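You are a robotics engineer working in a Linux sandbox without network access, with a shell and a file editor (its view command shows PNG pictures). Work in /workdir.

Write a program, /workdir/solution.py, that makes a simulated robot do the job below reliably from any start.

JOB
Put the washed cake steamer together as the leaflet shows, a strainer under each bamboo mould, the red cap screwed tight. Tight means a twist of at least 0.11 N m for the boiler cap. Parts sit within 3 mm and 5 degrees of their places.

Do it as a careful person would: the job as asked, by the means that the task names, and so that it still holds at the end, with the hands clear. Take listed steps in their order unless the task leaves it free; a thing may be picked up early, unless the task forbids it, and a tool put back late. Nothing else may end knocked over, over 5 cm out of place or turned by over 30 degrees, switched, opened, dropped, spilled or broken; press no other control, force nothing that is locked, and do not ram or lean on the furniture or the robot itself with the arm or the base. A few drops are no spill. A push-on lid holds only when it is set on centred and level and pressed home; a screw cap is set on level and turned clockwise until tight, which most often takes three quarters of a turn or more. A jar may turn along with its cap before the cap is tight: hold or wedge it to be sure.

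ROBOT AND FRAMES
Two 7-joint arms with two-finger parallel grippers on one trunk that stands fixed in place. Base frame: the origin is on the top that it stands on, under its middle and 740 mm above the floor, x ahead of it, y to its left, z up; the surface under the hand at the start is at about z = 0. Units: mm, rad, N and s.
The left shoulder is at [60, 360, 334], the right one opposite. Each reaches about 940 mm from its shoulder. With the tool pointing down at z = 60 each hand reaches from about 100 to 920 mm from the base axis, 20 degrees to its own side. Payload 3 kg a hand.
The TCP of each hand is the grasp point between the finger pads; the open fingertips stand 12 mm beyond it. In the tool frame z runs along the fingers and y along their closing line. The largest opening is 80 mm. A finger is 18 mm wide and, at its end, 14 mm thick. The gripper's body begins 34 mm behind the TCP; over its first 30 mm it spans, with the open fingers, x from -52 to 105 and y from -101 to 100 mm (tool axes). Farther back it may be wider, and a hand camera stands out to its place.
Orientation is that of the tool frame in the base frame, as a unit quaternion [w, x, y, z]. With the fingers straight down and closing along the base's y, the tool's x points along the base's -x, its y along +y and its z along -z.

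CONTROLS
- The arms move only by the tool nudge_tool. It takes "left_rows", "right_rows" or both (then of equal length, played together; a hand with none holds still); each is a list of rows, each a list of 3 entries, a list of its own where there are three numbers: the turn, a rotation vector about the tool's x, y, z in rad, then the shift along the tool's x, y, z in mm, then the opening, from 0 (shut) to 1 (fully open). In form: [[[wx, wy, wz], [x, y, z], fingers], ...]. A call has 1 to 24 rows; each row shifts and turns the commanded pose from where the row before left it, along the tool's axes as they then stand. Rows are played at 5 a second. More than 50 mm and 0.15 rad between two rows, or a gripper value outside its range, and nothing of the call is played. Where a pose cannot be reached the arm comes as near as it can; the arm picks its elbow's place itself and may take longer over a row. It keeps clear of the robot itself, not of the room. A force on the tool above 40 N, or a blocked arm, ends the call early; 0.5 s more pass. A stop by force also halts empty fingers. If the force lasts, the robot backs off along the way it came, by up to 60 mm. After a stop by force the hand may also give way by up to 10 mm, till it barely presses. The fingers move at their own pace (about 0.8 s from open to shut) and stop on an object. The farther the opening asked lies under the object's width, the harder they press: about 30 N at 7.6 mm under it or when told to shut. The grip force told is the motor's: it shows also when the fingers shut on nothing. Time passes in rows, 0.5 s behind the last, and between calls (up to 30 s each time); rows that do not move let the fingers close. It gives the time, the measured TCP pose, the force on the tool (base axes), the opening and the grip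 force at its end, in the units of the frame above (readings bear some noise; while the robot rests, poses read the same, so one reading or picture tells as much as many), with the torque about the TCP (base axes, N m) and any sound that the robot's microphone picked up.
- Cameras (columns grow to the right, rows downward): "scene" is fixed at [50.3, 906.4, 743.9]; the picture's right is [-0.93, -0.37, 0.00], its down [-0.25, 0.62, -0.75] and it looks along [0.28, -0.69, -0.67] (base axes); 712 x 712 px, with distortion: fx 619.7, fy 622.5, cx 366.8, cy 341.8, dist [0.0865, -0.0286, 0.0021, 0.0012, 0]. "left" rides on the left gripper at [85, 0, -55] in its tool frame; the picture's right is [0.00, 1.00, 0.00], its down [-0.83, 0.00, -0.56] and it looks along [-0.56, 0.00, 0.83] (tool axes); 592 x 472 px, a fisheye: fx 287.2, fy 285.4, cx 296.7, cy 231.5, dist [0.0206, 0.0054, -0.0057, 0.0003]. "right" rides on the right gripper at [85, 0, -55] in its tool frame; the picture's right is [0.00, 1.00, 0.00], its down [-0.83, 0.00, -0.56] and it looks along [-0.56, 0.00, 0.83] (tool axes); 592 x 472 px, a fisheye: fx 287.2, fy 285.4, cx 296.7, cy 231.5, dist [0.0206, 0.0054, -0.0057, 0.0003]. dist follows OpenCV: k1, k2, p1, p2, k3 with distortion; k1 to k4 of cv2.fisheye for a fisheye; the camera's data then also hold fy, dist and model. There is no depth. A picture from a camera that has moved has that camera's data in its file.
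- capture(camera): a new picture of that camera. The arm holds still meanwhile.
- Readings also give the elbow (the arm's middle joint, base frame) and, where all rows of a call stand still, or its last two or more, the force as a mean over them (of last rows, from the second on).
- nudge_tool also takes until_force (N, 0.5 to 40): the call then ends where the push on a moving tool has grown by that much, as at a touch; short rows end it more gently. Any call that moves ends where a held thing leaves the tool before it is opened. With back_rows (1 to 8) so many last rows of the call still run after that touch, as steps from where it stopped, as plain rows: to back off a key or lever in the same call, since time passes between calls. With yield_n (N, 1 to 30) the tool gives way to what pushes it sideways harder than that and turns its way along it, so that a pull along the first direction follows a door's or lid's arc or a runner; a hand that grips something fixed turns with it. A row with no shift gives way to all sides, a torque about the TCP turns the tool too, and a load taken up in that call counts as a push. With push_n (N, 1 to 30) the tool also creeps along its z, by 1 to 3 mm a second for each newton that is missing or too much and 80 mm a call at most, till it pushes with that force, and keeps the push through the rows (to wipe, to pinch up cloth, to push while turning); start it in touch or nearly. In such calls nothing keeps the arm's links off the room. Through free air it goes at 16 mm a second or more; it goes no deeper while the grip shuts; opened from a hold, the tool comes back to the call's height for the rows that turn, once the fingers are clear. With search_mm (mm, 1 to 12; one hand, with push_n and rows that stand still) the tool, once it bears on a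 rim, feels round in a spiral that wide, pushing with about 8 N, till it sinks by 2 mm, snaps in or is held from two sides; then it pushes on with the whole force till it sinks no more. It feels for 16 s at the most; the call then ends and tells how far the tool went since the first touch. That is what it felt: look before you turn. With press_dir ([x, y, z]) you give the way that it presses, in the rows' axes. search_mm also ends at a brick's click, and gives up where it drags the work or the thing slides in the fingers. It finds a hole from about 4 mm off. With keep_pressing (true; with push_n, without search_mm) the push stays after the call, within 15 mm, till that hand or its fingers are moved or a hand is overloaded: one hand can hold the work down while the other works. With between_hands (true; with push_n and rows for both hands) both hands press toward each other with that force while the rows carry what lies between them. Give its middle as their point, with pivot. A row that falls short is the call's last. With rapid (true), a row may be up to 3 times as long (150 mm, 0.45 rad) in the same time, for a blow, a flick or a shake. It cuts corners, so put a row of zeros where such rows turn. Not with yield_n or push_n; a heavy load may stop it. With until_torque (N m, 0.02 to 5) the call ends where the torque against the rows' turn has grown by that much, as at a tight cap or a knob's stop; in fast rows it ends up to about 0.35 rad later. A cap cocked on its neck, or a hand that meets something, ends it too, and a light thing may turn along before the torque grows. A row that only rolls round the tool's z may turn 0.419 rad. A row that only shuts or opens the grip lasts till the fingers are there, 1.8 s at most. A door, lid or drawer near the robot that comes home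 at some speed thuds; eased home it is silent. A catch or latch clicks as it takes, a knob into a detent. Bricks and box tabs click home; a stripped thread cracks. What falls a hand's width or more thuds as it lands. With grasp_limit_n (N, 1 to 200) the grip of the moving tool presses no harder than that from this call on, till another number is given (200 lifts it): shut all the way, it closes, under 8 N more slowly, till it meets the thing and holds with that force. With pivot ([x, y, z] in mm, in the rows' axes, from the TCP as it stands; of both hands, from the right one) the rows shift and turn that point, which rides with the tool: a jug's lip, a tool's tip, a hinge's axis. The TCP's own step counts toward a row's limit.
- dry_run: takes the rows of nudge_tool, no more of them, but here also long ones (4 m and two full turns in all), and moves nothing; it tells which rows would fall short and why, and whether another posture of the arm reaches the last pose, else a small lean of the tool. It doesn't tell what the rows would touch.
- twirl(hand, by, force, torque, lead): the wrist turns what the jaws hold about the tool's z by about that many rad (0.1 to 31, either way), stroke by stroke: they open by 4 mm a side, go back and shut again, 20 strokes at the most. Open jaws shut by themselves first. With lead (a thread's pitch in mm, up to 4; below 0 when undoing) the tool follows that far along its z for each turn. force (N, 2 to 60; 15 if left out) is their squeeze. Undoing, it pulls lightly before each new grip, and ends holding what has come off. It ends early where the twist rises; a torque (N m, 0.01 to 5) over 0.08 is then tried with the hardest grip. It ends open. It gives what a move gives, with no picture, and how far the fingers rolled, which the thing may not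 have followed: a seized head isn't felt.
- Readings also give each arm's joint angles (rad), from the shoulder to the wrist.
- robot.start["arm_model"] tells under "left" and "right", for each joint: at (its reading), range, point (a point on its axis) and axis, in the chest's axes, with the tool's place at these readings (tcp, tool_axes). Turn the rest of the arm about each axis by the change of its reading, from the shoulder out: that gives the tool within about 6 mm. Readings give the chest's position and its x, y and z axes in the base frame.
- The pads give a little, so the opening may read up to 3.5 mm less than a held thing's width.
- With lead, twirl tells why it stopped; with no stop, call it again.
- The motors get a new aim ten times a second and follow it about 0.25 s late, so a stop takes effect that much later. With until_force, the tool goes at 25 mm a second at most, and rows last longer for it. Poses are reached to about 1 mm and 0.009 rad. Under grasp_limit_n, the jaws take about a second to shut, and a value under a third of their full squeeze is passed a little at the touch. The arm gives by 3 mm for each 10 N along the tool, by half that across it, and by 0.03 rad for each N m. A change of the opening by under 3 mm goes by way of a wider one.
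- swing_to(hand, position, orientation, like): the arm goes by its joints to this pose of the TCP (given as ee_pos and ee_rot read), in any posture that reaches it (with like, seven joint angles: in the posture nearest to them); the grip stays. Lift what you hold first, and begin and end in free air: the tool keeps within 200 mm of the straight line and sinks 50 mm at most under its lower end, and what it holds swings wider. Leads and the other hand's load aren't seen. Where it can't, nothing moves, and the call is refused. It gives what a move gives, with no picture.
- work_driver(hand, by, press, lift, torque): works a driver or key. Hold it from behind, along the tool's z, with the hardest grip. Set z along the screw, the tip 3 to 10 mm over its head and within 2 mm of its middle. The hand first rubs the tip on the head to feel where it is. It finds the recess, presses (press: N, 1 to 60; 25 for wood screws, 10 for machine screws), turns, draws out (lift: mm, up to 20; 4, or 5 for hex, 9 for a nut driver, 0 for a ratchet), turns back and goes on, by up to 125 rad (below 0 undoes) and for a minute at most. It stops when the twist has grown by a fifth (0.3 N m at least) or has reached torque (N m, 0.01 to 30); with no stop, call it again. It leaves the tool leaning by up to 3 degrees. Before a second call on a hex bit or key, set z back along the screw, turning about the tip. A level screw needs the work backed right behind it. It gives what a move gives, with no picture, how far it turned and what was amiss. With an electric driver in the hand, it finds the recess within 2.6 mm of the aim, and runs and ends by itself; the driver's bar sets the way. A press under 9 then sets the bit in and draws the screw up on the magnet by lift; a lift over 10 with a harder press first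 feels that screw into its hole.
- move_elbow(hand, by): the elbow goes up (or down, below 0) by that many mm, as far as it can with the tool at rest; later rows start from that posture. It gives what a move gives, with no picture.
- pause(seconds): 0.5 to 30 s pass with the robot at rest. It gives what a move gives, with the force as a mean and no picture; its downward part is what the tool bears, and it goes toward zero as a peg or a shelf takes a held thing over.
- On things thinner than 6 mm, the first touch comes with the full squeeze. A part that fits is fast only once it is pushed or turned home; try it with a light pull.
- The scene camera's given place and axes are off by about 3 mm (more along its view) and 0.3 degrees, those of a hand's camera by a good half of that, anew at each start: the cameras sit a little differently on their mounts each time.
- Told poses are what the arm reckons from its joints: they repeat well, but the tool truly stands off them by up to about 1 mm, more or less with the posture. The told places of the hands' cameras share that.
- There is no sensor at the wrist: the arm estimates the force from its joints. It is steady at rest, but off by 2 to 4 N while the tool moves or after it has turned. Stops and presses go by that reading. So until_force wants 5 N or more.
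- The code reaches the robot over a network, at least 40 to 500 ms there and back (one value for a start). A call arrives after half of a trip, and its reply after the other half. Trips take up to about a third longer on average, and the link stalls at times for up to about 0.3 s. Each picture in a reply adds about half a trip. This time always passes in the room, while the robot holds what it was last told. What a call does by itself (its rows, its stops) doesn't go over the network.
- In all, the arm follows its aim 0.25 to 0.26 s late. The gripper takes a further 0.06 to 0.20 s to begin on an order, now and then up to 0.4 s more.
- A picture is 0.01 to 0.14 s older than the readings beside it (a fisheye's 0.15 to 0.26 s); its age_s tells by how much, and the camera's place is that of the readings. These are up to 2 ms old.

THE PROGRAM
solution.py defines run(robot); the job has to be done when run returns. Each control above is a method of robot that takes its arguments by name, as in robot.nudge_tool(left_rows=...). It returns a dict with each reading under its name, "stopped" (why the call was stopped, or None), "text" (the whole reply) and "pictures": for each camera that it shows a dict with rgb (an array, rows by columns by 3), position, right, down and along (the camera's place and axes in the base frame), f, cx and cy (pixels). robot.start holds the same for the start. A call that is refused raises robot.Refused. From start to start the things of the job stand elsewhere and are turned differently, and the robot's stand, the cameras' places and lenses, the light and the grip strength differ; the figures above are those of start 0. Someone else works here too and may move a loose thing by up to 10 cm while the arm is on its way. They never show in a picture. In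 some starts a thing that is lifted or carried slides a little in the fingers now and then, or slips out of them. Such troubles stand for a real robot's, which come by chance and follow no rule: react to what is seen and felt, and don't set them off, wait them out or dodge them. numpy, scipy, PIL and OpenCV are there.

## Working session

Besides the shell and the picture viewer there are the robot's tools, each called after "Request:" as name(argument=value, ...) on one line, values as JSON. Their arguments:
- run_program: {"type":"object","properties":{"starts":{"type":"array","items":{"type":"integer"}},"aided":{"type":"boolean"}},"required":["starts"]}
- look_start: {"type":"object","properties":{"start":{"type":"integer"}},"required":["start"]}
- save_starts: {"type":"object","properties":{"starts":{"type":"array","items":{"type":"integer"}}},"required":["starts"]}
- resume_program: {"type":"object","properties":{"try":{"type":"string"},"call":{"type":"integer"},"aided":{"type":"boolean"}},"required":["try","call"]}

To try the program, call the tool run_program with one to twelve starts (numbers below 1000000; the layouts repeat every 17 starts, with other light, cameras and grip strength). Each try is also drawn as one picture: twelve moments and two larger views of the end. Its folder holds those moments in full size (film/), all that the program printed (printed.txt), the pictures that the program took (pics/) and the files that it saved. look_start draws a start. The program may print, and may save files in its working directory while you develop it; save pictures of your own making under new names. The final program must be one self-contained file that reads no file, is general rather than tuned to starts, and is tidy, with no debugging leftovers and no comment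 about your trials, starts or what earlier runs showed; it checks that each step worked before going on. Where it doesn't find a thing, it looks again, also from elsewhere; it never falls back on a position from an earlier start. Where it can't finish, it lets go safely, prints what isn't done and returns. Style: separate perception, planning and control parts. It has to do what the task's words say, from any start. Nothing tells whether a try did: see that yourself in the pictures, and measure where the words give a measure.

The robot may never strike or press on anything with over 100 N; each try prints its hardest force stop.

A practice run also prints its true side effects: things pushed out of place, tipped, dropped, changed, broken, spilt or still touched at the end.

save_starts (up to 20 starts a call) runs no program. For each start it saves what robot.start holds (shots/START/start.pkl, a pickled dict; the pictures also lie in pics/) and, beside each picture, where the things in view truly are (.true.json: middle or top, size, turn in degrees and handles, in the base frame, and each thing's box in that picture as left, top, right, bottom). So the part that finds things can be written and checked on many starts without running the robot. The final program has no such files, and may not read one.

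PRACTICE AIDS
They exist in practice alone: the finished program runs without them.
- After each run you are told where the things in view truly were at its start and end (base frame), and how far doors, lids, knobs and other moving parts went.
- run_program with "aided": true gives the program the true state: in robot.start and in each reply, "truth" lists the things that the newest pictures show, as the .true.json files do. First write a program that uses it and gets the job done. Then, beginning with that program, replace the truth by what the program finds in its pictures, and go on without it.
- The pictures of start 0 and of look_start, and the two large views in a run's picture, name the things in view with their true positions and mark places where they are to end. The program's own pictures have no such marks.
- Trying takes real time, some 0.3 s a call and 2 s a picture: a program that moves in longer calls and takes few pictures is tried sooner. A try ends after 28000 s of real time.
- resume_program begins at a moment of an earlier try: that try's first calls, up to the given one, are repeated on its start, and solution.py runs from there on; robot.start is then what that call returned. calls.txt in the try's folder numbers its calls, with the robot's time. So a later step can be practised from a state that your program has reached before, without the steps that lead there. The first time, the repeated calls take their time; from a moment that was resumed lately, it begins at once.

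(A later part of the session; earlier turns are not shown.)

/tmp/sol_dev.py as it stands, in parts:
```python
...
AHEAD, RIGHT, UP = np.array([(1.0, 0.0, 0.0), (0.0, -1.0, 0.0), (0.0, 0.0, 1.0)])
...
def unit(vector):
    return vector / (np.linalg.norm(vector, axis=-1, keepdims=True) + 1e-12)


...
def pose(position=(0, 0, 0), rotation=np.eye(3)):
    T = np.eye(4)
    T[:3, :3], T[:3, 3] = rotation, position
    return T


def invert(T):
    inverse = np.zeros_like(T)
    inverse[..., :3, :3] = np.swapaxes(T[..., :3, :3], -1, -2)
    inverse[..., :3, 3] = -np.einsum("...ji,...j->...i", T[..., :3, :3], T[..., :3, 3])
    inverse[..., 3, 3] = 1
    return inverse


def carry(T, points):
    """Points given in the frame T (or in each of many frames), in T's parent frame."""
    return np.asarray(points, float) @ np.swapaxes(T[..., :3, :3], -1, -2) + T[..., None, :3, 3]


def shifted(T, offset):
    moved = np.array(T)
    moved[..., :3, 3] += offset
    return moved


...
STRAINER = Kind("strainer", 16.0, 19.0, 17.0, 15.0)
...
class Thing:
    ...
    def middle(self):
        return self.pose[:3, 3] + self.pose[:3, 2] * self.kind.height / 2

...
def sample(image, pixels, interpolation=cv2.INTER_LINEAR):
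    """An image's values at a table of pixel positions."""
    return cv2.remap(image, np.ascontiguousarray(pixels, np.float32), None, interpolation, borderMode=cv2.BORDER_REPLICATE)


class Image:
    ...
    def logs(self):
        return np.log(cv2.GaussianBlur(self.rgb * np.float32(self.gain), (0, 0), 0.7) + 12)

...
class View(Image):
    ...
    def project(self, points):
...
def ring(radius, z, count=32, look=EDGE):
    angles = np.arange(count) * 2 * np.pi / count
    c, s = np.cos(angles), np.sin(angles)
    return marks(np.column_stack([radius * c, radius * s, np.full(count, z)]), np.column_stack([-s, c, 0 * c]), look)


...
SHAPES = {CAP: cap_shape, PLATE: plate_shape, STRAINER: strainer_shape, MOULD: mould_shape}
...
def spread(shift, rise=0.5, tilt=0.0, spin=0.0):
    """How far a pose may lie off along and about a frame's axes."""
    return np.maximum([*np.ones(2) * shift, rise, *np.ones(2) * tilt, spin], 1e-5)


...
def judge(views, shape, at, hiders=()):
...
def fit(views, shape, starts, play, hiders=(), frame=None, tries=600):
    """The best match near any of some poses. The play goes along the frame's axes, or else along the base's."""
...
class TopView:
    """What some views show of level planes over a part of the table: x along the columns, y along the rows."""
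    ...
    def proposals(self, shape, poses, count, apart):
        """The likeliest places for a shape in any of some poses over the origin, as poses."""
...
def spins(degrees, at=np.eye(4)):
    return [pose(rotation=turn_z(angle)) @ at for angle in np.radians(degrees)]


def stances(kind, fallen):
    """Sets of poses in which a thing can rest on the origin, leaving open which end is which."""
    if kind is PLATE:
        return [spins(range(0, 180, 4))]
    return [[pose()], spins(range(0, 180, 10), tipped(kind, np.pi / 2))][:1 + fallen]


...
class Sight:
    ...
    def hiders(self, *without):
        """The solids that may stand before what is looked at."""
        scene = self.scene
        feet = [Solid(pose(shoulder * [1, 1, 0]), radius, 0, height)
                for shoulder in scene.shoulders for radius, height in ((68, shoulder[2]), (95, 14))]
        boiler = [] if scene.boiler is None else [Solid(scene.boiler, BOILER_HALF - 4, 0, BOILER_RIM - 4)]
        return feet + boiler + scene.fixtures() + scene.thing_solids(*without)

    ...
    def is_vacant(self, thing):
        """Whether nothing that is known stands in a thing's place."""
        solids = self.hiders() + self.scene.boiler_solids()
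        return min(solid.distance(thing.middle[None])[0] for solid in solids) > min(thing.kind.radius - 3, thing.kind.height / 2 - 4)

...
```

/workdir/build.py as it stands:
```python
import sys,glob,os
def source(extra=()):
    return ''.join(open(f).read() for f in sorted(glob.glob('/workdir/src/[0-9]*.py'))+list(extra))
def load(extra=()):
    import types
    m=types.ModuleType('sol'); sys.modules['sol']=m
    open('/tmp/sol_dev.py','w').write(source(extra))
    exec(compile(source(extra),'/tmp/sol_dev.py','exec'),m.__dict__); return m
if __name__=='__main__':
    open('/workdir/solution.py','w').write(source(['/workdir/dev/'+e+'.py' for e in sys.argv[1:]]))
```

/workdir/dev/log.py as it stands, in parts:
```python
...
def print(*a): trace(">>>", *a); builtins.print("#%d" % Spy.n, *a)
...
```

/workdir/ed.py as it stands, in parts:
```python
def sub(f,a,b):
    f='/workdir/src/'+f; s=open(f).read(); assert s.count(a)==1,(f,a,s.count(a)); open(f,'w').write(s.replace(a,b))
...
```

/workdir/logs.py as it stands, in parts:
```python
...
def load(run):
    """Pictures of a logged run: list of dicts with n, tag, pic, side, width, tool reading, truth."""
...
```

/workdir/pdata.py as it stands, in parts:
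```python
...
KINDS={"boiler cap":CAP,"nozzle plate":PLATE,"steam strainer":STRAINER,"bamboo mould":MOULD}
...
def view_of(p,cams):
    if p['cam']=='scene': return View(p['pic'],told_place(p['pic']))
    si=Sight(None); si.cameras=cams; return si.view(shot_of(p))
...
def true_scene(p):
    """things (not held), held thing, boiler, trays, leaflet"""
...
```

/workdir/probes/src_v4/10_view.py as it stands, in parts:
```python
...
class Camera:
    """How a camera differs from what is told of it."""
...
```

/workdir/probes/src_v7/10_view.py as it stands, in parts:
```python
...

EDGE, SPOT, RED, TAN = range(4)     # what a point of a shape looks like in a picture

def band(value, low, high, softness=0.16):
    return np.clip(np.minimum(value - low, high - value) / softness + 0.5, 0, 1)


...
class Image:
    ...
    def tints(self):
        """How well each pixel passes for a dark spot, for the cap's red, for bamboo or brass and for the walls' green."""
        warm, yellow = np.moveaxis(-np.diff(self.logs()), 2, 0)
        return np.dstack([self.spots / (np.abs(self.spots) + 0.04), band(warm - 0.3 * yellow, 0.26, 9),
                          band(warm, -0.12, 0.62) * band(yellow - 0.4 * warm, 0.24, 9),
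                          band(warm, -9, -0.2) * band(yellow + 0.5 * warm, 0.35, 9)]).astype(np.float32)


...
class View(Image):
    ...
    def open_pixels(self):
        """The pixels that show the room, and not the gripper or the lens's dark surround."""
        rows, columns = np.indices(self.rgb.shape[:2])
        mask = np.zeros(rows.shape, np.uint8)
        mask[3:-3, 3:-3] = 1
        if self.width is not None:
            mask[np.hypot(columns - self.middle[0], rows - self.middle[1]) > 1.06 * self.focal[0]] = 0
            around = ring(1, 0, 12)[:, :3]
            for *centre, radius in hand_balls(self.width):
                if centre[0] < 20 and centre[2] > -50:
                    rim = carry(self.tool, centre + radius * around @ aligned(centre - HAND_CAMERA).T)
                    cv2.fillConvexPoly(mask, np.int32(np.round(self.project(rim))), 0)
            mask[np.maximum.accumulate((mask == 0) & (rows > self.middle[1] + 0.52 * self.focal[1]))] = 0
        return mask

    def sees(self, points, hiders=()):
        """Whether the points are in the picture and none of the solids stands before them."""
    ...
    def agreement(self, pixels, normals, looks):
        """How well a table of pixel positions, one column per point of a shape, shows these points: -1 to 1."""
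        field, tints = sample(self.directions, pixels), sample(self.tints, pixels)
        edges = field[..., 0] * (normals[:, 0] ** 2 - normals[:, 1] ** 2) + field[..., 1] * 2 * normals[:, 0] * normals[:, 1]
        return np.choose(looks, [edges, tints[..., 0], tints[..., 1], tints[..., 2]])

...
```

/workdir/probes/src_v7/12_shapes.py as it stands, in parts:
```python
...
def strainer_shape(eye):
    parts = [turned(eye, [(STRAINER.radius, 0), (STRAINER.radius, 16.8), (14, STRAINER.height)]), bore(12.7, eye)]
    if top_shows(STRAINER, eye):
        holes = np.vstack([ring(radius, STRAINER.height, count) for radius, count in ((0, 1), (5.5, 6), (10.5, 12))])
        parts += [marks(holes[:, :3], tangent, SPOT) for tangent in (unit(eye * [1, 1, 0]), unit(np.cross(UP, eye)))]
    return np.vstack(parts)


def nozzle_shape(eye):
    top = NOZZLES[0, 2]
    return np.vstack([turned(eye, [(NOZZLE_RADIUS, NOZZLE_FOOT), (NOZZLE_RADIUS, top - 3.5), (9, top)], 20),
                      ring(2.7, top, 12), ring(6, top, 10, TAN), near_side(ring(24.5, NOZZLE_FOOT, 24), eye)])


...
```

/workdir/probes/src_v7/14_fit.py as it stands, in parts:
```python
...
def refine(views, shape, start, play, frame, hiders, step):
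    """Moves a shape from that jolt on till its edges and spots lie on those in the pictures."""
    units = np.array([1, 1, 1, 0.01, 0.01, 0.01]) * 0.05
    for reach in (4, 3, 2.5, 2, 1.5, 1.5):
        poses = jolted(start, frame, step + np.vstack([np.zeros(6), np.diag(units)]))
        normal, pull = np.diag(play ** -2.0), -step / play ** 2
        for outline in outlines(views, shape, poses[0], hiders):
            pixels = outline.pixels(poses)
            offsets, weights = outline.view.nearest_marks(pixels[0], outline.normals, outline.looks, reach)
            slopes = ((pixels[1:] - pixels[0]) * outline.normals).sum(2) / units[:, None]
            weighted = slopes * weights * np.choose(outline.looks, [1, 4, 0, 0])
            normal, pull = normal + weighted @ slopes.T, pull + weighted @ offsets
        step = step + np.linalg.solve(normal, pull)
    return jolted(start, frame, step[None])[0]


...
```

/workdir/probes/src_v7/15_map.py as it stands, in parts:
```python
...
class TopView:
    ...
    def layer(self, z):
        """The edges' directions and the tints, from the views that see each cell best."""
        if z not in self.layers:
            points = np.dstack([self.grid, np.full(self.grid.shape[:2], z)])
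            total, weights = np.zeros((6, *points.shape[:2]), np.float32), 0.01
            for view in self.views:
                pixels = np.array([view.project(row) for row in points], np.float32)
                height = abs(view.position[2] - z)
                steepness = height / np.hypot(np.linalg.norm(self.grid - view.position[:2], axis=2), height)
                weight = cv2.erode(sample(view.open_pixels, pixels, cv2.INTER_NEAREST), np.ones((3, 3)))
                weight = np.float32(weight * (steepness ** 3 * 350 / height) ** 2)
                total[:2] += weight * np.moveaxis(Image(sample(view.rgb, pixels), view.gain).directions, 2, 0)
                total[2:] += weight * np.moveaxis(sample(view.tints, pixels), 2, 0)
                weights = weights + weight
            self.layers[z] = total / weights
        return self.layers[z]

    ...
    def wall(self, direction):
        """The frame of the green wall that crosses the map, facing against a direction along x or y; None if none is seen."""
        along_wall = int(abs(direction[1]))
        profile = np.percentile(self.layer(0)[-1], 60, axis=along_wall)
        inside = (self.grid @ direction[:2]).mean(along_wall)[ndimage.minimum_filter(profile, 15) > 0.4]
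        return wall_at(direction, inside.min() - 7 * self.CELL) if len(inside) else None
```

View /workdir/my/a.png

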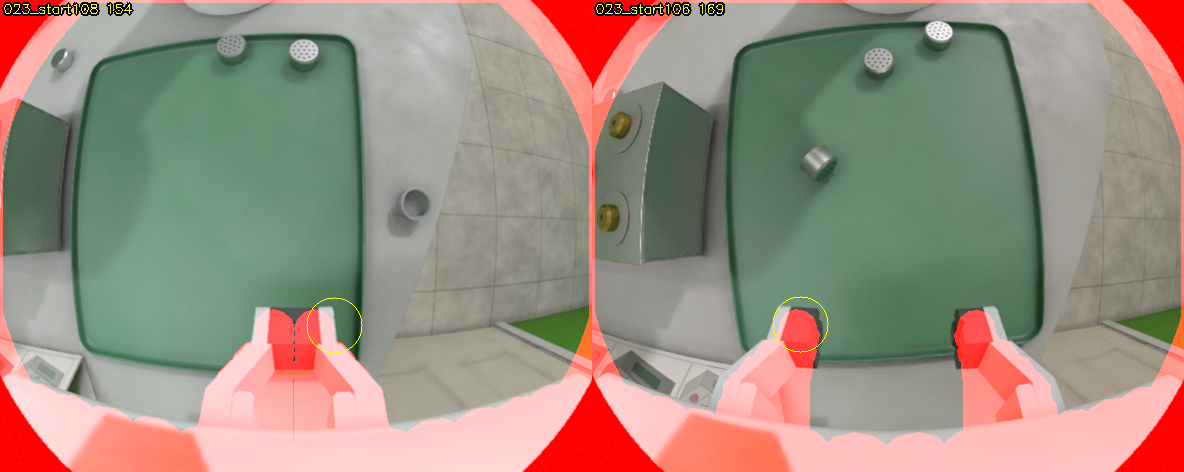

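```bash
cd /workdir && export OMP_NUM_THREADS=1 OPENBLAS_NUM_THREADS=1 && python3 - <<'E'
from ed import *
sub('10_view.py','centre + radius * around @','centre + (radius + 2.5) * around @')
E
cat > q17.py <<'E'
from pdata import *
D=pickle.load(open('my/lying.pkl','rb')); R=[]
half=int(sys.argv[1])
def part(kind,low):
    def shape(eye):
        rows=SHAPES[kind](eye); rows=rows[rows[:,6]==EDGE]
        return rows[rows[:,2]<0.5] if low else rows[rows[:,2]>kind.height-3]
    return shape
for i,d in enumerate(D):
    p,t=d['p'],d['t']; kind=KINDS[t['name']]
    if kind is not STRAINER or i%2!=half: continue
    v=view_of(p,{k:Camera(*c) for k,c in d['cams'].items()}); c=np.array(t['centre'],float)
    dist=np.linalg.norm(v.position-c)
    if dist<180: continue
    sc,held=true_scene(p); sc.things=[th for th in sc.things if np.linalg.norm(th.t['centre']-c)>1]; si=Sight(sc); hiders=si.hiders()
    poses=stances(kind,True)[1]; t0=time.time()
    top=TopView([v],v.position[:2]-260,v.position[:2]+260)
    for rank,start in enumerate(top.proposals(SHAPES[kind],[shifted(at,2*UP) for at in poses],30,12)):
        th=Thing(kind,shifted(start,2*UP))
        if sc.boiler is not None and not si.is_vacant(th) or not v.sees(th.middle[None])[0]: continue
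        mid=pose(th.middle); starts=[mid@s@invert(mid)@th.pose for s in spins((0,90))]
        m=fit([v],SHAPES[kind],starts,spread(4,1,0.02,0.12),hiders,pose(th.middle))
        ends=[judge([v],part(kind,low),m.pose,hiders).edges for low in (True,False)]
        off=np.linalg.norm(Thing(kind,m.pose).middle-c); ang=np.degrees(np.arccos(abs(m.pose[:3,2]@d['pose'][:3,2])))
        R.append((i,dist,rank,off,ang,m.edges,m.in_view,*ends))
    r=np.array([x for x in R if x[0]==i]); good=(r[:,3]<5)&(r[:,4]<15); bad=(r[:,3]>25)&(r[:,6]>0.55)
    f=lambda r:'e%.2f min%.2f'%(r[:,5].max(),r[:,7:9].min(1).max()) if len(r) else 'none'
    print(d['run'],p['n'],'d%.0f'%dist,'true',f(r[good]),'| near-wrong',f(r[~good&(r[:,3]<25)]),'| false',f(r[bad]),'%.0fs'%(time.time()-t0),flush=True)
E
(python3 q17.py 0 > my/o0.txt &  python3 q17.py 1 > my/o1.txt; wait); cat my/o0.txt my/o1.txt
```

```text
023_start105 180 d263 true e0.51 min0.39 | near-wrong none | false e0.38 min0.36 3s
023_start105 187 d182 true none | near-wrong e0.38 min0.25 | false e0.32 min0.19 2s
023_start105 196 d257 true none | near-wrong e0.28 min0.31 | false e0.45 min0.25 1s
023_start105 255 d316 true none | near-wrong e0.30 min0.28 | false e0.27 min0.25 2s
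023_start105 279 d325 true none | near-wrong e0.46 min0.35 | false e0.31 min0.20 2s
023_start105 344 d212 true e0.51 min0.38 | near-wrong e0.22 min0.04 | false e0.81 min0.24 3s
023_start105 391 d205 true e0.49 min0.42 | near-wrong e0.21 min0.03 | false e0.80 min0.23 3s
023_start106 169 d270 true e0.65 min0.59 | near-wrong none | false e0.35 min0.31 4s
023_start107 223 d204 true e0.67 min0.59 | near-wrong e0.36 min0.38 | false e0.48 min0.23 3s
016_start73 212 d211 true e0.55 min0.50 | near-wrong none | false e0.32 min0.25 4s
016_start74 221 d209 true e0.56 min0.53 | near-wrong e0.25 min0.02 | false e0.27 min0.30 3s
016_start74 229 d273 true e0.44 min0.39 | near-wrong e0.21 min0.04 | false e0.30 min0.23 4s
016_start74 233 d321 true none | near-wrong e0.33 min0.27 | false e0.50 min0.23 2s
016_start74 237 d336 true e0.37 min0.31 | near-wrong e0.21 min0.07 | false e0.39 min0.45 6s
023_start105 182 d263 true e0.42 min0.34 | near-wrong none | false e0.36 min0.27 3s
023_start105 233 d196 true none | near-wrong e0.50 min0.31 | false e0.75 min0.25 3s
023_start105 277 d338 true none | near-wrong e0.50 min0.38 | false e0.34 min0.23 2s
023_start105 342 d183 true e0.50 min0.37 | near-wrong e0.17 min0.10 | false e0.74 min0.17 3s
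023_start105 368 d223 true e0.54 min0.42 | near-wrong e0.26 min0.02 | false e0.84 min0.24 4s
023_start108 181 d208 true e0.59 min0.39 | near-wrong none | false e0.37 min0.39 4s
016_start74 223 d255 true e0.39 min0.33 | near-wrong none | false e0.30 min0.21 4s
016_start74 231 d313 true e0.44 min0.42 | near-wrong none | false e0.47 min0.24 1s
016_start74 235 d329 true none | near-wrong e0.45 min0.37 | false e0.61 min0.24 3s
016_start74 341 d339 true none | near-wrong e0.40 min0.39 | false e0.35 min0.14 2s
```

```bash
cd /workdir && export OMP_NUM_THREADS=1 OPENBLAS_NUM_THREADS=1 && cat > q17.py <<'E'
from pdata import *
D=pickle.load(open('my/lying.pkl','rb')); R=[]
half=int(sys.argv[1])
def arc(z,eye,c=0.6):
    rows=ring(16,z,48); return rows[unit(rows[:,:2])@unit(eye[:2])>c]
def arcs(eye): return np.vstack([arc(0,eye),arc(18,eye)])
def sheen(v,at):
    eye=carry(invert(at),v.position)[0]; base=arc(0,eye,0.45)[:,:3]
    s=lambda z: sample(v.L,v.project(carry(at,base+z*UP))[None])[0]
    body=np.mean([s(z) for z in (4,8,12,15)],0); 
    con=np.minimum(np.linalg.norm(body-s(-4),axis=1),np.linalg.norm(body-s(23),axis=1))
    br=np.minimum((body-s(-4)).mean(1),(body-s(23)).mean(1))
    return np.sort(con)[-5:].mean(),np.sort(br)[-5:].mean()
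for i,d in enumerate(D):
    p,t=d['p'],d['t']; kind=KINDS[t['name']]
    if kind is not STRAINER or i%2!=half: continue
    v=view_of(p,{k:Camera(*c) for k,c in d['cams'].items()}); c=np.array(t['centre'],float); v.L=v.logs()
    dist=np.linalg.norm(v.position-c)
    if dist<180: continue
    sc,held=true_scene(p); sc.things=[th for th in sc.things if np.linalg.norm(th.t['centre']-c)>1]; si=Sight(sc); hiders=si.hiders()
    poses=stances(kind,True)[1]; t0=time.time()
    top=TopView([v],v.position[:2]-260,v.position[:2]+260)
    for rank,start in enumerate(top.proposals(arcs,[shifted(at,2*UP) for at in poses],30,12)):
        th=Thing(kind,shifted(start,2*UP))
        if sc.boiler is not None and not si.is_vacant(th) or not v.sees(th.middle[None])[0]: continue
        mid=pose(th.middle); starts=[mid@s@invert(mid)@th.pose for s in spins((0,))]
        m=fit([v],SHAPES[kind],starts,spread(2.5,1,0.02,0.1),hiders,pose(th.middle))
        ends=[judge([v],lambda eye: arc(z,eye),m.pose,hiders).edges for z in (0,17.5)]
        off=np.linalg.norm(Thing(kind,m.pose).middle-c); ang=np.degrees(np.arccos(abs(m.pose[:3,2]@d['pose'][:3,2])))
        R.append((i,dist,rank,off,ang,m.edges,m.in_view,min(ends),*sheen(v,m.pose)))
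    r=np.array([x for x in R if x[0]==i]); good=(r[:,3]<5)&(r[:,4]<15); bad=(r[:,3]>25)&(r[:,6]>0.55)
    f=lambda r:'r%2d e%.2f min%.2f con%.2f br%.2f'%(r[:,2].min(),*r[:,[5,7,8,9]].max(0)) if len(r) else 'none'
    print(d['run'][9:],p['n'],'d%.0f'%dist,'true',f(r[good]),'| near-wrong',f(r[~good&(r[:,3]<25)]),'| false',f(r[bad]),'%.0fs'%(time.time()-t0),flush=True)
np.save(f'my/ly{half}.npy',np.array(R))
E
(python3 q17.py 0 > my/o0.txt &  python3 q17.py 1 > my/o1.txt; wait); cat my/o0.txt my/o1.txt
```

```text
105 180 d263 true none | near-wrong r22 e0.33 min0.33 con0.42 br0.23 | false r 0 e0.37 min0.62 con1.22 br0.58 2s
105 187 d182 true none | near-wrong r13 e0.31 min0.32 con1.38 br0.79 | false r 1 e0.36 min0.53 con0.76 br0.40 1s
105 196 d257 true none | near-wrong none | false r10 e0.47 min0.76 con1.12 br-0.20 1s
105 255 d316 true none | near-wrong r27 e0.24 min0.26 con0.62 br-0.17 | false r 2 e0.30 min0.64 con0.58 br0.29 1s
105 279 d325 true none | near-wrong r19 e0.48 min0.30 con1.38 br0.76 | false r 2 e0.64 min0.74 con0.86 br0.37 2s
105 344 d212 true none | near-wrong none | false r 0 e0.79 min0.53 con1.83 br0.14 2s
105 391 d205 true r21 e0.49 min0.52 con1.19 br0.67 | near-wrong none | false r 0 e0.79 min0.46 con1.61 br0.10 2s
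106 169 d270 true r24 e0.65 min0.50 con1.44 br0.82 | near-wrong r15 e0.19 min0.41 con0.94 br-0.29 | false r 0 e0.20 min0.68 con1.19 br0.53 2s
107 223 d204 true r20 e0.66 min0.73 con1.54 br0.88 | near-wrong r24 e0.32 min0.15 con0.72 br-0.21 | false r 0 e0.56 min0.59 con1.23 br0.36 2s
73 212 d211 true none | near-wrong r25 e0.25 min0.34 con0.56 br0.21 | false r 0 e0.83 min0.49 con1.38 br0.78 2s
74 221 d209 true none | near-wrong r25 e0.25 min0.22 con0.71 br0.41 | false r 0 e0.39 min0.60 con1.11 br0.28 3s
74 229 d273 true r24 e0.45 min0.23 con0.64 br0.34 | near-wrong r21 e0.10 min0.22 con0.39 br-0.15 | false r 0 e0.34 min0.62 con0.94 br0.29 2s
74 233 d321 true none | near-wrong none | false r 0 e0.48 min0.52 con0.81 br0.40 1s
74 237 d336 true none | near-wrong r19 e0.31 min0.14 con0.68 br0.38 | false r 0 e0.37 min0.40 con0.79 br0.21 2s
105 182 d263 true none | near-wrong r20 e0.30 min0.31 con0.79 br0.44 | false r 0 e0.41 min0.70 con1.28 br0.24 2s
105 233 d196 true none | near-wrong r 7 e0.50 min0.24 con1.38 br0.77 | false r 0 e0.60 min0.48 con1.39 br0.20 2s
105 277 d338 true none | near-wrong r21 e0.49 min0.31 con1.50 br0.84 | false r 0 e0.51 min0.71 con0.75 br0.12 1s
105 342 d183 true r25 e0.51 min0.67 con1.56 br0.89 | near-wrong r10 e0.22 min0.00 con0.96 br-0.17 | false r 0 e0.80 min0.42 con1.58 br0.15 2s
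105 368 d223 true none | near-wrong r 6 e0.27 min0.00 con0.81 br0.43 | false r 0 e0.79 min0.55 con1.51 br0.12 3s
108 181 d208 true none | near-wrong r16 e0.37 min0.29 con1.00 br0.56 | false r 0 e0.55 min0.80 con1.06 br0.28 3s
74 223 d255 true none | near-wrong r 5 e0.32 min0.37 con1.05 br0.60 | false r 0 e0.40 min0.63 con0.95 br0.39 3s
74 231 d313 true none | near-wrong none | false r11 e0.46 min0.42 con0.58 br0.30 1s
74 235 d329 true none | near-wrong r13 e0.54 min0.54 con1.52 br0.86 | false r 0 e0.62 min0.54 con0.67 br0.30 2s
74 341 d339 true none | near-wrong r15 e0.34 min0.24 con1.32 br0.73 | false r 8 e0.29 min0.42 con0.75 br0.43 2s
```

```bash
cd /workdir && export OMP_NUM_THREADS=1 OPENBLAS_NUM_THREADS=1 && python3 - <<'E'
from ed import *
sub('10_view.py','EDGE, SPOT, RED, TAN = range(4) ','EDGE, SPOT, RED, TAN, SHEEN, GREEN = range(6) ')
sub('10_view.py','''        """How well each pixel passes for a dark spot, for the cap's red, for bamboo or brass and for the walls' green."""
        warm, yellow = np.moveaxis(-np.diff(self.logs()), 2, 0)
        return np.dstack([self.spots / (np.abs(self.spots) + 0.04), band(warm - 0.3 * yellow, 0.26, 9),
                          band(warm, -0.12, 0.62) * band(yellow - 0.4 * warm, 0.24, 9),
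''','''        """How well each pixel passes for a dark spot, the cap's red, bamboo or brass, a gleam on steel and the walls' green."""
        logs = self.logs()
        warm, yellow = np.moveaxis(-np.diff(logs), 2, 0)
        white = np.uint8(40 * logs.min(2))
        gleam = (np.float32(white) - cv2.medianBlur(white, 61)) / 40
        return np.dstack([self.spots / (np.abs(self.spots) + 0.04), band(warm - 0.3 * yellow, 0.26, 9),
                          band(warm, -0.12, 0.62) * band(yellow - 0.4 * warm, 0.24, 9), band(gleam, 0.2, 9, 0.3),
''')
sub('10_view.py','np.choose(looks, [edges, tints[..., 0], tints[..., 1], tints[..., 2]])','np.choose(looks, [edges, *np.moveaxis(tints, -1, 0)])')
sub('14_fit.py','np.choose(outline.looks, [1, 4, 0, 0])','((outline.looks == EDGE) + 4 * (outline.looks == SPOT))')
sub('15_map.py','np.zeros((6, *points','np.zeros((2 + GREEN, *points')
sub('15_map.py','self.layer(0)[-1]','self.layer(0)[1 + GREEN]')
sub('12_shapes.py','''def nozzle_shape(eye):''','''def lying_strainer_shape(eye):
    """On its side it mirrors the ground at its flanks, which blurs them, and the lamps along its back."""
    back = np.vstack([ring(STRAINER.radius, z, 32, SHEEN) for z in np.linspace(2, 15, 8)])
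    return np.vstack([strainer_shape(eye), back[unit(back[:, :2]) @ unit(eye[:2]) > 0.9]])


def nozzle_shape(eye):''')
E
cat > q17.py <<'E'
from pdata import *
D=pickle.load(open(sys.argv[2] if len(sys.argv)>2 else 'my/lying.pkl','rb')); R=[]
half=int(sys.argv[1])
for i,d in enumerate(D):
    p,t=d['p'],d['t']; kind=KINDS[t['name']]
    if kind is not STRAINER or i%2!=half: continue
    v=view_of(p,{k:Camera(*c) for k,c in d['cams'].items()}); c=np.array(t['centre'],float); v.L=v.logs()
    dist=np.linalg.norm(v.position-c)
    if dist<180: continue
    sc,held=true_scene(p); sc.things=[th for th in sc.things if np.linalg.norm(th.t['centre']-c)>1]; si=Sight(sc); hiders=si.hiders()
    poses=stances(kind,True)[1]; t0=time.time()
    top=TopView([v],v.position[:2]-260,v.position[:2]+260)
    for rank,start in enumerate(top.proposals(lying_strainer_shape,[shifted(at,2*UP) for at in poses],30,12)):
        th=Thing(kind,shifted(start,2*UP))
        if sc.boiler is not None and not si.is_vacant(th) or not v.sees(th.middle[None])[0]: continue
        mid=pose(th.middle); starts=[mid@s@invert(mid)@th.pose for s in spins((0,45,90,135))]
        m=fit([v],lying_strainer_shape,starts,spread(4,1,0.02,0.2),hiders,pose(th.middle))
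        off=np.linalg.norm(Thing(kind,m.pose).middle-c); ang=np.degrees(np.arccos(abs(m.pose[:3,2]@d['pose'][:3,2])))
        R.append((i,dist,rank,off,ang,m.edges,m.in_view,m.colours,m.score,*Thing(kind,m.pose).middle))
    r=np.array([x for x in R if x[0]==i]); good=(r[:,3]<5)&(r[:,4]<15); bad=(r[:,3]>25)&(r[:,6]>0.55)
    f=lambda r:'r%2d e%.2f c%.2f s%.2f %s'%(*r[r[:,8].argmax(),[2,5,7,8]],np.round(r[r[:,8].argmax(),9:11])) if len(r) else 'none'
    print(d['run'][9:],p['n'],'d%.0f'%dist,'true',f(r[good]),'| near-wrong',f(r[~good&(r[:,3]<25)]),'| false',f(r[bad]),'%.0fs'%(time.time()-t0),flush=True)
np.save(f'my/ly{half}.npy',np.array(R))
E
(python3 q17.py 0 > my/o0.txt &  python3 q17.py 1 > my/o1.txt; wait); cat my/o0.txt my/o1.txt
```

```text
105 180 d263 true r 2 e0.51 c0.63 s0.56 [427. 299.] | near-wrong none | false r 1 e0.07 c0.95 s0.42 [325. 220.] 6s
105 187 d182 true r 1 e0.61 c0.97 s0.76 [426. 302.] | near-wrong none | false r 3 e0.09 c0.83 s0.38 [513. 431.] 4s
105 196 d257 true r 5 e0.45 c0.64 s0.52 [426. 301.] | near-wrong none | false r 4 e0.40 c0.96 s0.62 [349. 210.] 2s
105 255 d316 true r 1 e0.55 c0.96 s0.71 [426. 299.] | near-wrong none | false r 5 e0.04 c0.97 s0.41 [150. 316.] 3s
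105 279 d325 true none | near-wrong r 1 e0.46 c0.94 s0.65 [418. 298.] | false r 0 e0.29 c0.81 s0.50 [327. 192.] 3s
105 344 d212 true r 0 e0.52 c0.97 s0.70 [426. 302.] | near-wrong none | false r15 e0.87 c0.00 s0.52 [207. 128.] 6s
105 391 d205 true r 0 e0.49 c0.98 s0.68 [426. 300.] | near-wrong none | false r13 e0.81 c0.00 s0.48 [206. 132.] 7s
106 169 d270 true r 0 e0.61 c0.98 s0.76 [326. 296.] | near-wrong none | false r 3 e0.16 c0.97 s0.48 [250. 177.] 8s
107 223 d204 true r 0 e0.67 c0.97 s0.79 [389. 375.] | near-wrong none | false r 3 e0.09 c0.76 s0.36 [447. 517.] 7s
73 212 d211 true r 1 e0.56 c0.86 s0.68 [398. 329.] | near-wrong none | false r14 e0.79 c0.00 s0.47 [203. 103.] 8s
74 221 d209 true r 1 e0.57 c0.97 s0.73 [395. 360.] | near-wrong none | false r 3 e0.12 c0.95 s0.45 [257. 174.] 7s
74 229 d273 true r 2 e0.45 c0.83 s0.60 [395. 360.] | near-wrong none | false r 3 e0.26 c0.87 s0.51 [414. 177.] 8s
74 233 d321 true none | near-wrong r 1 e0.32 c0.90 s0.55 [396. 359.] | false r 0 e0.37 c0.95 s0.60 [421. 175.] 8s
74 237 d336 true none | near-wrong r 1 e0.31 c0.72 s0.47 [397. 365.] | false r 0 e0.37 c0.98 s0.61 [281. 403.] 8s
105 182 d263 true r 0 e0.41 c0.72 s0.53 [426. 301.] | near-wrong none | false r 5 e0.17 c0.84 s0.44 [238. 155.] 5s
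105 233 d196 true none | near-wrong r 0 e0.38 c0.98 s0.62 [420. 299.] | false r21 e0.69 c0.12 s0.46 [365. 208.] 7s
105 277 d338 true none | near-wrong r 0 e0.49 c0.94 s0.67 [419. 299.] | false r 3 e0.15 c0.96 s0.48 [196. -82.] 4s
105 342 d183 true r 0 e0.53 c0.96 s0.70 [426. 299.] | near-wrong none | false r 1 e0.37 c0.69 s0.50 [506. 465.] 5s
105 368 d223 true r 0 e0.53 c0.97 s0.71 [426. 301.] | near-wrong none | false r 3 e0.32 c0.61 s0.43 [235. 162.] 5s
108 181 d208 true r 0 e0.66 c0.91 s0.76 [394. 436.] | near-wrong none | false r 2 e0.08 c0.95 s0.43 [253. 179.] 8s
74 223 d255 true r 1 e0.40 c0.97 s0.63 [394. 361.] | near-wrong none | false r 4 e0.18 c0.89 s0.46 [248. 174.] 5s
74 231 d313 true r 3 e0.43 c0.60 s0.50 [396. 361.] | near-wrong none | false r 1 e0.41 c0.91 s0.61 [239. 178.] 3s
74 235 d329 true r 0 e0.45 c0.81 s0.60 [395. 361.] | near-wrong none | false r 2 e0.57 c0.26 s0.44 [514. 529.] 8s
74 341 d339 true none | near-wrong r 2 e0.40 c0.96 s0.62 [395. 355.] | false r10 e0.21 c0.94 s0.50 [513. 200.] 6s
```

```bash
cd /workdir; ls; wc -l src/*.py dev/*.py; cat src/00_head.py src/05_things.py
```

```text
build.py
dev
e1.py
e2.py
ed.py
explore_base.py
fake.py
geo.py
kin0.py
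layouts.py
logs.py
m1.py
m10.py
m11.py
m12.py
m13.py
m14.py
m15.py
m16.py
m17.py
m18.py
m19.py
m2.py
m20.py
m21.py
m22.py
m23.py
m24.py
m25.py
m3.py
m30.py
m31.py
m32.py
m33.py
m34.py
m35.py
m36.py
m37.py
m38.py
m39.py
m4.py
m40.py
m41.py
m5.py
m6.py
m7.py
m8.py
m9.py
mc_a.txt
mc_b.txt
my
p3.py
p4.py
pdata.py
pics
probes
q1.py
q10.py
q11.py
q12.py
q13.py
q14.py
q15.py
q16.py
q17.py
q2.py
q3.py
q4.py
q5.py
q6.py
q7.py
q8.py
q9.py
replay.py
runs
sheet.py
shots
solution.py
src
start0
t1.py
t_arm.py
t_feas.py
t_mc.py
t_right.py
t_right2.py
t_right3.py
t_way.py
t_why.py
t_why2.py
   130 src/00_head.py
   174 src/05_things.py
   136 src/10_view.py
   139 src/12_shapes.py
    98 src/14_fit.py
    68 src/15_map.py
   251 src/16_sight.py
   115 src/20_arm.py
   518 src/25_plan.py
   135 src/30_hand.py
   465 src/35_job.py
    63 dev/aided.py
    28 dev/drop.py
    65 dev/log.py
    50 dev/probe1.py
    45 dev/probe2.py
    28 dev/probe3.py
    27 dev/truthsight.py
  2535 total
"""Assembles the putu cake steamer: cap, nozzle plate, four strainers, four bamboo moulds.

Units are mm, rad and N, in the robot's base frame. The file has four parts: geometry,
perception (what stands where), planning (postures and paths that touch nothing) and
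control (moving, gripping, checking).
"""
import itertools
from dataclasses import dataclass, field, replace
from functools import cache, cached_property

import cv2
import numpy as np
from scipy import ndimage
from scipy.sparse.csgraph import dijkstra
from scipy.spatial.distance import cdist
from scipy.spatial.transform import Rotation

# ======================================================================================
# Geometry
# ======================================================================================

AHEAD, RIGHT, UP = np.array([(1.0, 0.0, 0.0), (0.0, -1.0, 0.0), (0.0, 0.0, 1.0)])
OTHER = {"left": "right", "right": "left"}


def wrap(angle, period=2 * np.pi):
    return (angle + period / 2) % period - period / 2


def unit(vector):
    return vector / (np.linalg.norm(vector, axis=-1, keepdims=True) + 1e-12)


def turn(rotation_vector):
    return Rotation.from_rotvec(rotation_vector).as_matrix()


def turn_z(angle):
    return turn(angle * UP)


def aligned(axis):
    """The least turn that takes z to the given direction."""
    across = np.cross(UP, unit(axis))
    return turn(unit(across) * np.arctan2(np.linalg.norm(across), unit(axis)[2]))


def pose(position=(0, 0, 0), rotation=np.eye(3)):
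    T = np.eye(4)
    T[:3, :3], T[:3, 3] = rotation, position
    return T


def invert(T):
    inverse = np.zeros_like(T)
    inverse[..., :3, :3] = np.swapaxes(T[..., :3, :3], -1, -2)
    inverse[..., :3, 3] = -np.einsum("...ji,...j->...i", T[..., :3, :3], T[..., :3, 3])
    inverse[..., 3, 3] = 1
    return inverse


def carry(T, points):
    """Points given in the frame T (or in each of many frames), in T's parent frame."""
    return np.asarray(points, float) @ np.swapaxes(T[..., :3, :3], -1, -2) + T[..., None, :3, 3]


def shifted(T, offset):
    moved = np.array(T)
    moved[..., :3, 3] += offset
    return moved


def heading(T):
    return np.arctan2(T[1, 0], T[0, 0])


def lean(T):
    """Angle between the frame's z and the vertical."""
    return np.arccos(np.clip(T[2, 2], -1, 1))


def downward(yaw, pitch=0.0):
    """Tool orientation with the fingers down and closing level; a positive pitch raises the camera."""
    return turn_z(yaw) @ np.diag([-1.0, 1.0, -1.0]) @ turn([0, pitch, 0])


def between(start, end, count):
    """Poses along the straight way from start to end, without the start."""
    spin = Rotation.from_matrix(start[:3, :3].T @ end[:3, :3]).as_rotvec()
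    return [pose(start[:3, 3] + s * (end[:3, 3] - start[:3, 3]), start[:3, :3] @ turn(s * spin))
            for s in np.arange(1, count + 1) / count]


def mean_pose(poses):
    poses = np.array(poses)
    return pose(poses[:, :3, 3].mean(0), Rotation.from_matrix(poses[:, :3, :3]).mean().as_matrix())


def separation(a, b):
    """Distance and angle between two poses."""
    return np.linalg.norm(a[:3, 3] - b[:3, 3]), Rotation.from_matrix(a[:3, :3].T @ b[:3, :3]).magnitude()


class Solid:
    """A box (half its length and width) or a cylinder (a radius) between two heights of a frame."""

    def __init__(self, frame, half, bottom, top, at=(0, 0)):
        self.rotation = frame[:3, :3]
        self.centre = carry(frame, [at[0], at[1], (bottom + top) / 2])[0]
        self.round = np.ndim(half) == 0
        self.half = np.append(half, (top - bottom) / 2)
        self.extent = np.abs(self.rotation) @ np.append(np.ones(2) * half, self.half[-1])

    def distance(self, points):
        p = np.abs((points - self.centre) @ self.rotation)
        beyond = (np.stack([np.hypot(p[:, 0], p[:, 1]), p[:, 2]], 1) if self.round else p) - self.half
        return np.linalg.norm(np.maximum(beyond, 0), axis=1) + np.minimum(beyond.max(1), 0)

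    def blocks(self, points, eye):
        """Whether it stands between the points and the eye."""
        ways, to_centre = unit(eye - points), self.centre - points
        along, size = (to_centre * ways).sum(1), np.linalg.norm(self.extent)
        near = np.flatnonzero(np.linalg.norm(to_centre - np.maximum(along, 0)[:, None] * ways, axis=1) < size)
        reach = np.clip(along[near, None] + size * np.linspace(-1, 1, 25), 4, np.linalg.norm(eye - points[near], axis=1)[:, None])
        probes = points[near, None] + reach[..., None] * ways[near, None]
        blocked = np.zeros(len(points), bool)
        blocked[near] = (self.distance(probes.reshape(-1, 3)).reshape(reach.shape) < 0.5).any(1)
        return blocked



# ======================================================================================
# The things of the job. Each frame has its origin in the middle of the thing's foot.
# ======================================================================================

@dataclass(frozen=True)
class Kind:
    name: str
    radius: float     # where the fingers take it
    height: float
    grip: float       # height of the TCP over its foot
    overlap: float    # how far it goes down over what holds it


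CAP = Kind("cap", 18.5, 18.0, 16.0, 5.0)
PLATE = Kind("nozzle plate", 14.0, 44.0, 35.0, 10.0)
STRAINER = Kind("strainer", 16.0, 19.0, 17.0, 15.0)
MOULD = Kind("mould", 22.5, 75.0, 55.0, 19.0)

BOILER_HALF, BOILER_RIM = np.array([134.8, 79.8]), 95.0     # x points from the middle to the neck
OPENING_HALF = np.array([96.8, 76.7])                       # it lies round the plate's seat
NECK, NECK_RADIUS, NECK_BORE = np.array([100.0, 0.0, 113.2]), 13.2, 9.9
CAP_SEAT, CAP_BORE = np.array([100.0, 0.0, 108.5]), 13.5
THREAD_PITCH = 2.5
PLATE_SEAT = np.array([-35.0, 0.0, 86.5])
PLATE_HALF, PLATE_FACE = np.array([99.9, 80.8]), 10.8
NOZZLES = np.array([(x, y, 26.5) for x in (-58, 58) for y in (-42, 42)])
NOZZLE_RADIUS, NOZZLE_FOOT = 11.7, 13.0
TRAY_HALF, TRAY_FLOOR, TRAY_RIM = np.array([180.0, 160.0]), 4.0, 14.0
LEAFLET_HALF_WIDTH, LEAFLET_LENGTH, LEAFLET_LEAN = 211.0, 304.0, np.radians(30)   # origin under its front edge
COUNTS = {PLATE: 1, MOULD: 4, CAP: 1, STRAINER: 4}


@dataclass(eq=False)
class Thing:
    kind: Kind
    pose: np.ndarray
    fitted: bool = False
    tumbled: bool = False       # whether either of its ends may be the top

    @property
    def middle(self):
        return self.pose[:3, 3] + self.pose[:3, 2] * self.kind.height / 2

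    @property
    def quarters(self):
        """0 if it is upright, 1 if it lies on its side, 2 if it is upside down."""
        return round(lean(self.pose) / (np.pi / 2))


def tipped(kind, angle):
    """The pose of a round thing that is tipped about y by an angle and rests on the origin, its middle over it."""
    rotation = turn([0, angle, 0])
    height = abs(np.cos(angle)) * kind.height / 2 + abs(np.sin(angle)) * kind.radius
    return pose(height * UP - rotation[:, 2] * kind.height / 2, rotation)


def settled(thing, ground):
    """The pose in which a thing comes to rest on level ground."""
    axis = thing.pose[:3, 2]
    direction = np.arctan2(axis[1], axis[0]) if thing.quarters == 1 else heading(thing.pose)
    return pose([*thing.middle[:2], ground], turn_z(direction)) @ tipped(thing.kind, thing.quarters * np.pi / 2)


def end_for_end(thing):
    return thing.pose @ pose(thing.kind.height * UP, turn([np.pi, 0, 0]))


def foot_toward(thing, point):
    """A round thing's pose, with the end that is nearer to a point taken as its foot."""
    return end_for_end(thing) if (point - thing.middle) @ thing.pose[:3, 2] > 0 else thing.pose


def solids_of(thing):
    if thing.kind is not PLATE:
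        return [Solid(thing.pose, thing.kind.radius, 0, thing.kind.height)]
    return ([Solid(thing.pose, PLATE_HALF, 0, PLATE_FACE), Solid(thing.pose, PLATE.radius, 0, PLATE.height)]
            + [Solid(thing.pose, NOZZLE_RADIUS, 0, nozzle[2], nozzle) for nozzle in NOZZLES])


def mast_solids(camera):
    """The stand between the arms. Its pole leans back, and toward the fixed camera where it carries that."""
    foot = np.array([0.0, 0.0, 107.0])
    tips = [np.array([-170.0, 0.0, 900.0])]
    if np.hypot(*camera[:2]) < 350:
        tips.append(camera - [130, 0, 150])
    solids = [Solid(pose(), 49, 0, 68), Solid(pose(), 32, 68, 88), Solid(pose(), (97, 25), 87, 108, (-24, 0)),
              Solid(pose(camera), 70, -70, 70)]
    for tip in tips:
        pole = pose(foot, aligned(tip - foot))
        solids += [Solid(pole, 22, 0, 150), Solid(pole, 40, 150, 400), Solid(pole, 65, 400, 1000)]
    return solids


def wall_at(direction, distance):
    """The frame of a wall that stands across a level direction: on its foot, with x into it."""
    return pose(direction * distance, turn_z(np.arctan2(direction[1], direction[0])))


def wall_beyond(direction, balls):
    """The nearest that a wall could be, given some balls that are known to be free."""
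    return wall_at(direction, (balls[:, :3] @ direction + balls[:, 3]).max() + 25)


@dataclass
class Scene:
    """What is known of the room. Its things are those whose places are known."""
    fixed_camera: np.ndarray
    shoulders: list
    boiler: np.ndarray = None
    leaflet: np.ndarray = None
    trays: list = field(default_factory=list)
    walls: list = field(default_factory=list)      # the one to the right and the one ahead
    things: list = field(default_factory=list)
    surveyed: bool = False
    disturbed: bool = False                        # whether something may have fallen over

    def loose(self, kind):
        return [thing for thing in self.things if thing.kind is kind and not thing.fitted]

    def missing(self, kind):
        return COUNTS[kind] - sum(thing.kind is kind for thing in self.things)

    def on_boiler(self, point):
        return self.boiler is not None and (np.abs(carry(invert(self.boiler), point)[0, :2]) < BOILER_HALF).all()

    def ground(self, point):
        """Height of the table, the tray or the boiler's top at a point."""
        if self.on_boiler(point):
            return PLATE_SEAT[2] + PLATE_FACE
        on_tray = any((np.abs(carry(invert(tray), point)[0, :2]) < TRAY_HALF).all() for tray in self.trays)
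        return TRAY_FLOOR if on_tray else 0.0

    def move_boiler(self, to):
        for thing in self.things:
            if thing.fitted:
                thing.pose = to @ invert(self.boiler) @ thing.pose
        self.boiler = to

    def fixtures(self):
        solids = mast_solids(self.fixed_camera)
        if self.leaflet is not None:
            sheet = self.leaflet @ pose(rotation=turn([0, LEAFLET_LEAN, 0]))
            solids.append(Solid(sheet, (60, LEAFLET_HALF_WIDTH + 4), 0, LEAFLET_LENGTH + 6, (57, 0)))
        return solids

    def boiler_solids(self):
        return [Solid(self.boiler, BOILER_HALF, 0, BOILER_RIM), Solid(self.boiler, NECK_RADIUS, 0, NECK[2], NECK)]

    def thing_solids(self, *without):
        return [solid for thing in self.things if thing not in without for solid in solids_of(thing)]


HAND_CAMERA = np.array([85.0, 0.0, -55.0])
FULL_OPENING = 80.0
FINGER_BALLS = 16


def hand_balls(width):
    """Balls (x, y, z, radius) that cover the gripper, in the tool frame; the fingers come last."""
    balls = [(x, y, -44, 10) for x in (-10.5, 10.5) for y in np.linspace(-91, 91, 14)]
    balls += [(0, y, -62, 22) for y in np.linspace(-80, 80, 9)]
    balls += [(0, y, -86, 31 - abs(y) / 10) for y in np.linspace(-78, 78, 7)]
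    balls += [(0, y, -108, 16) for y in (-88, -60, 60, 88)]
    balls += [(-46, y, z, 7) for y in (-10, 10) for z in (-50, -59, -68, -77)] + [(-34, y, -51, 7) for y in (-10, 10)]
    balls += [(x, y, z, 8.5) for x, z in ((86, -64), (96, -57), (103, -67), (93, -74)) for y in (-6, 6)]
    balls += [(72, 0, -76, 7), (58, 0, -82, 7), (44, 0, -88, 7)]
    for side in (-1, 1):
        y = width / 2
        balls += [(x, side * (y + 7), z, 7) for x in (-2.5, 2.5) for z in (5, -2)]
        balls += [(0, side * (y + out), z, 10.5) for out, z in ((10, -10), (14, -17), (17, -23), (17, -30))]
    return np.array(balls, float)
```

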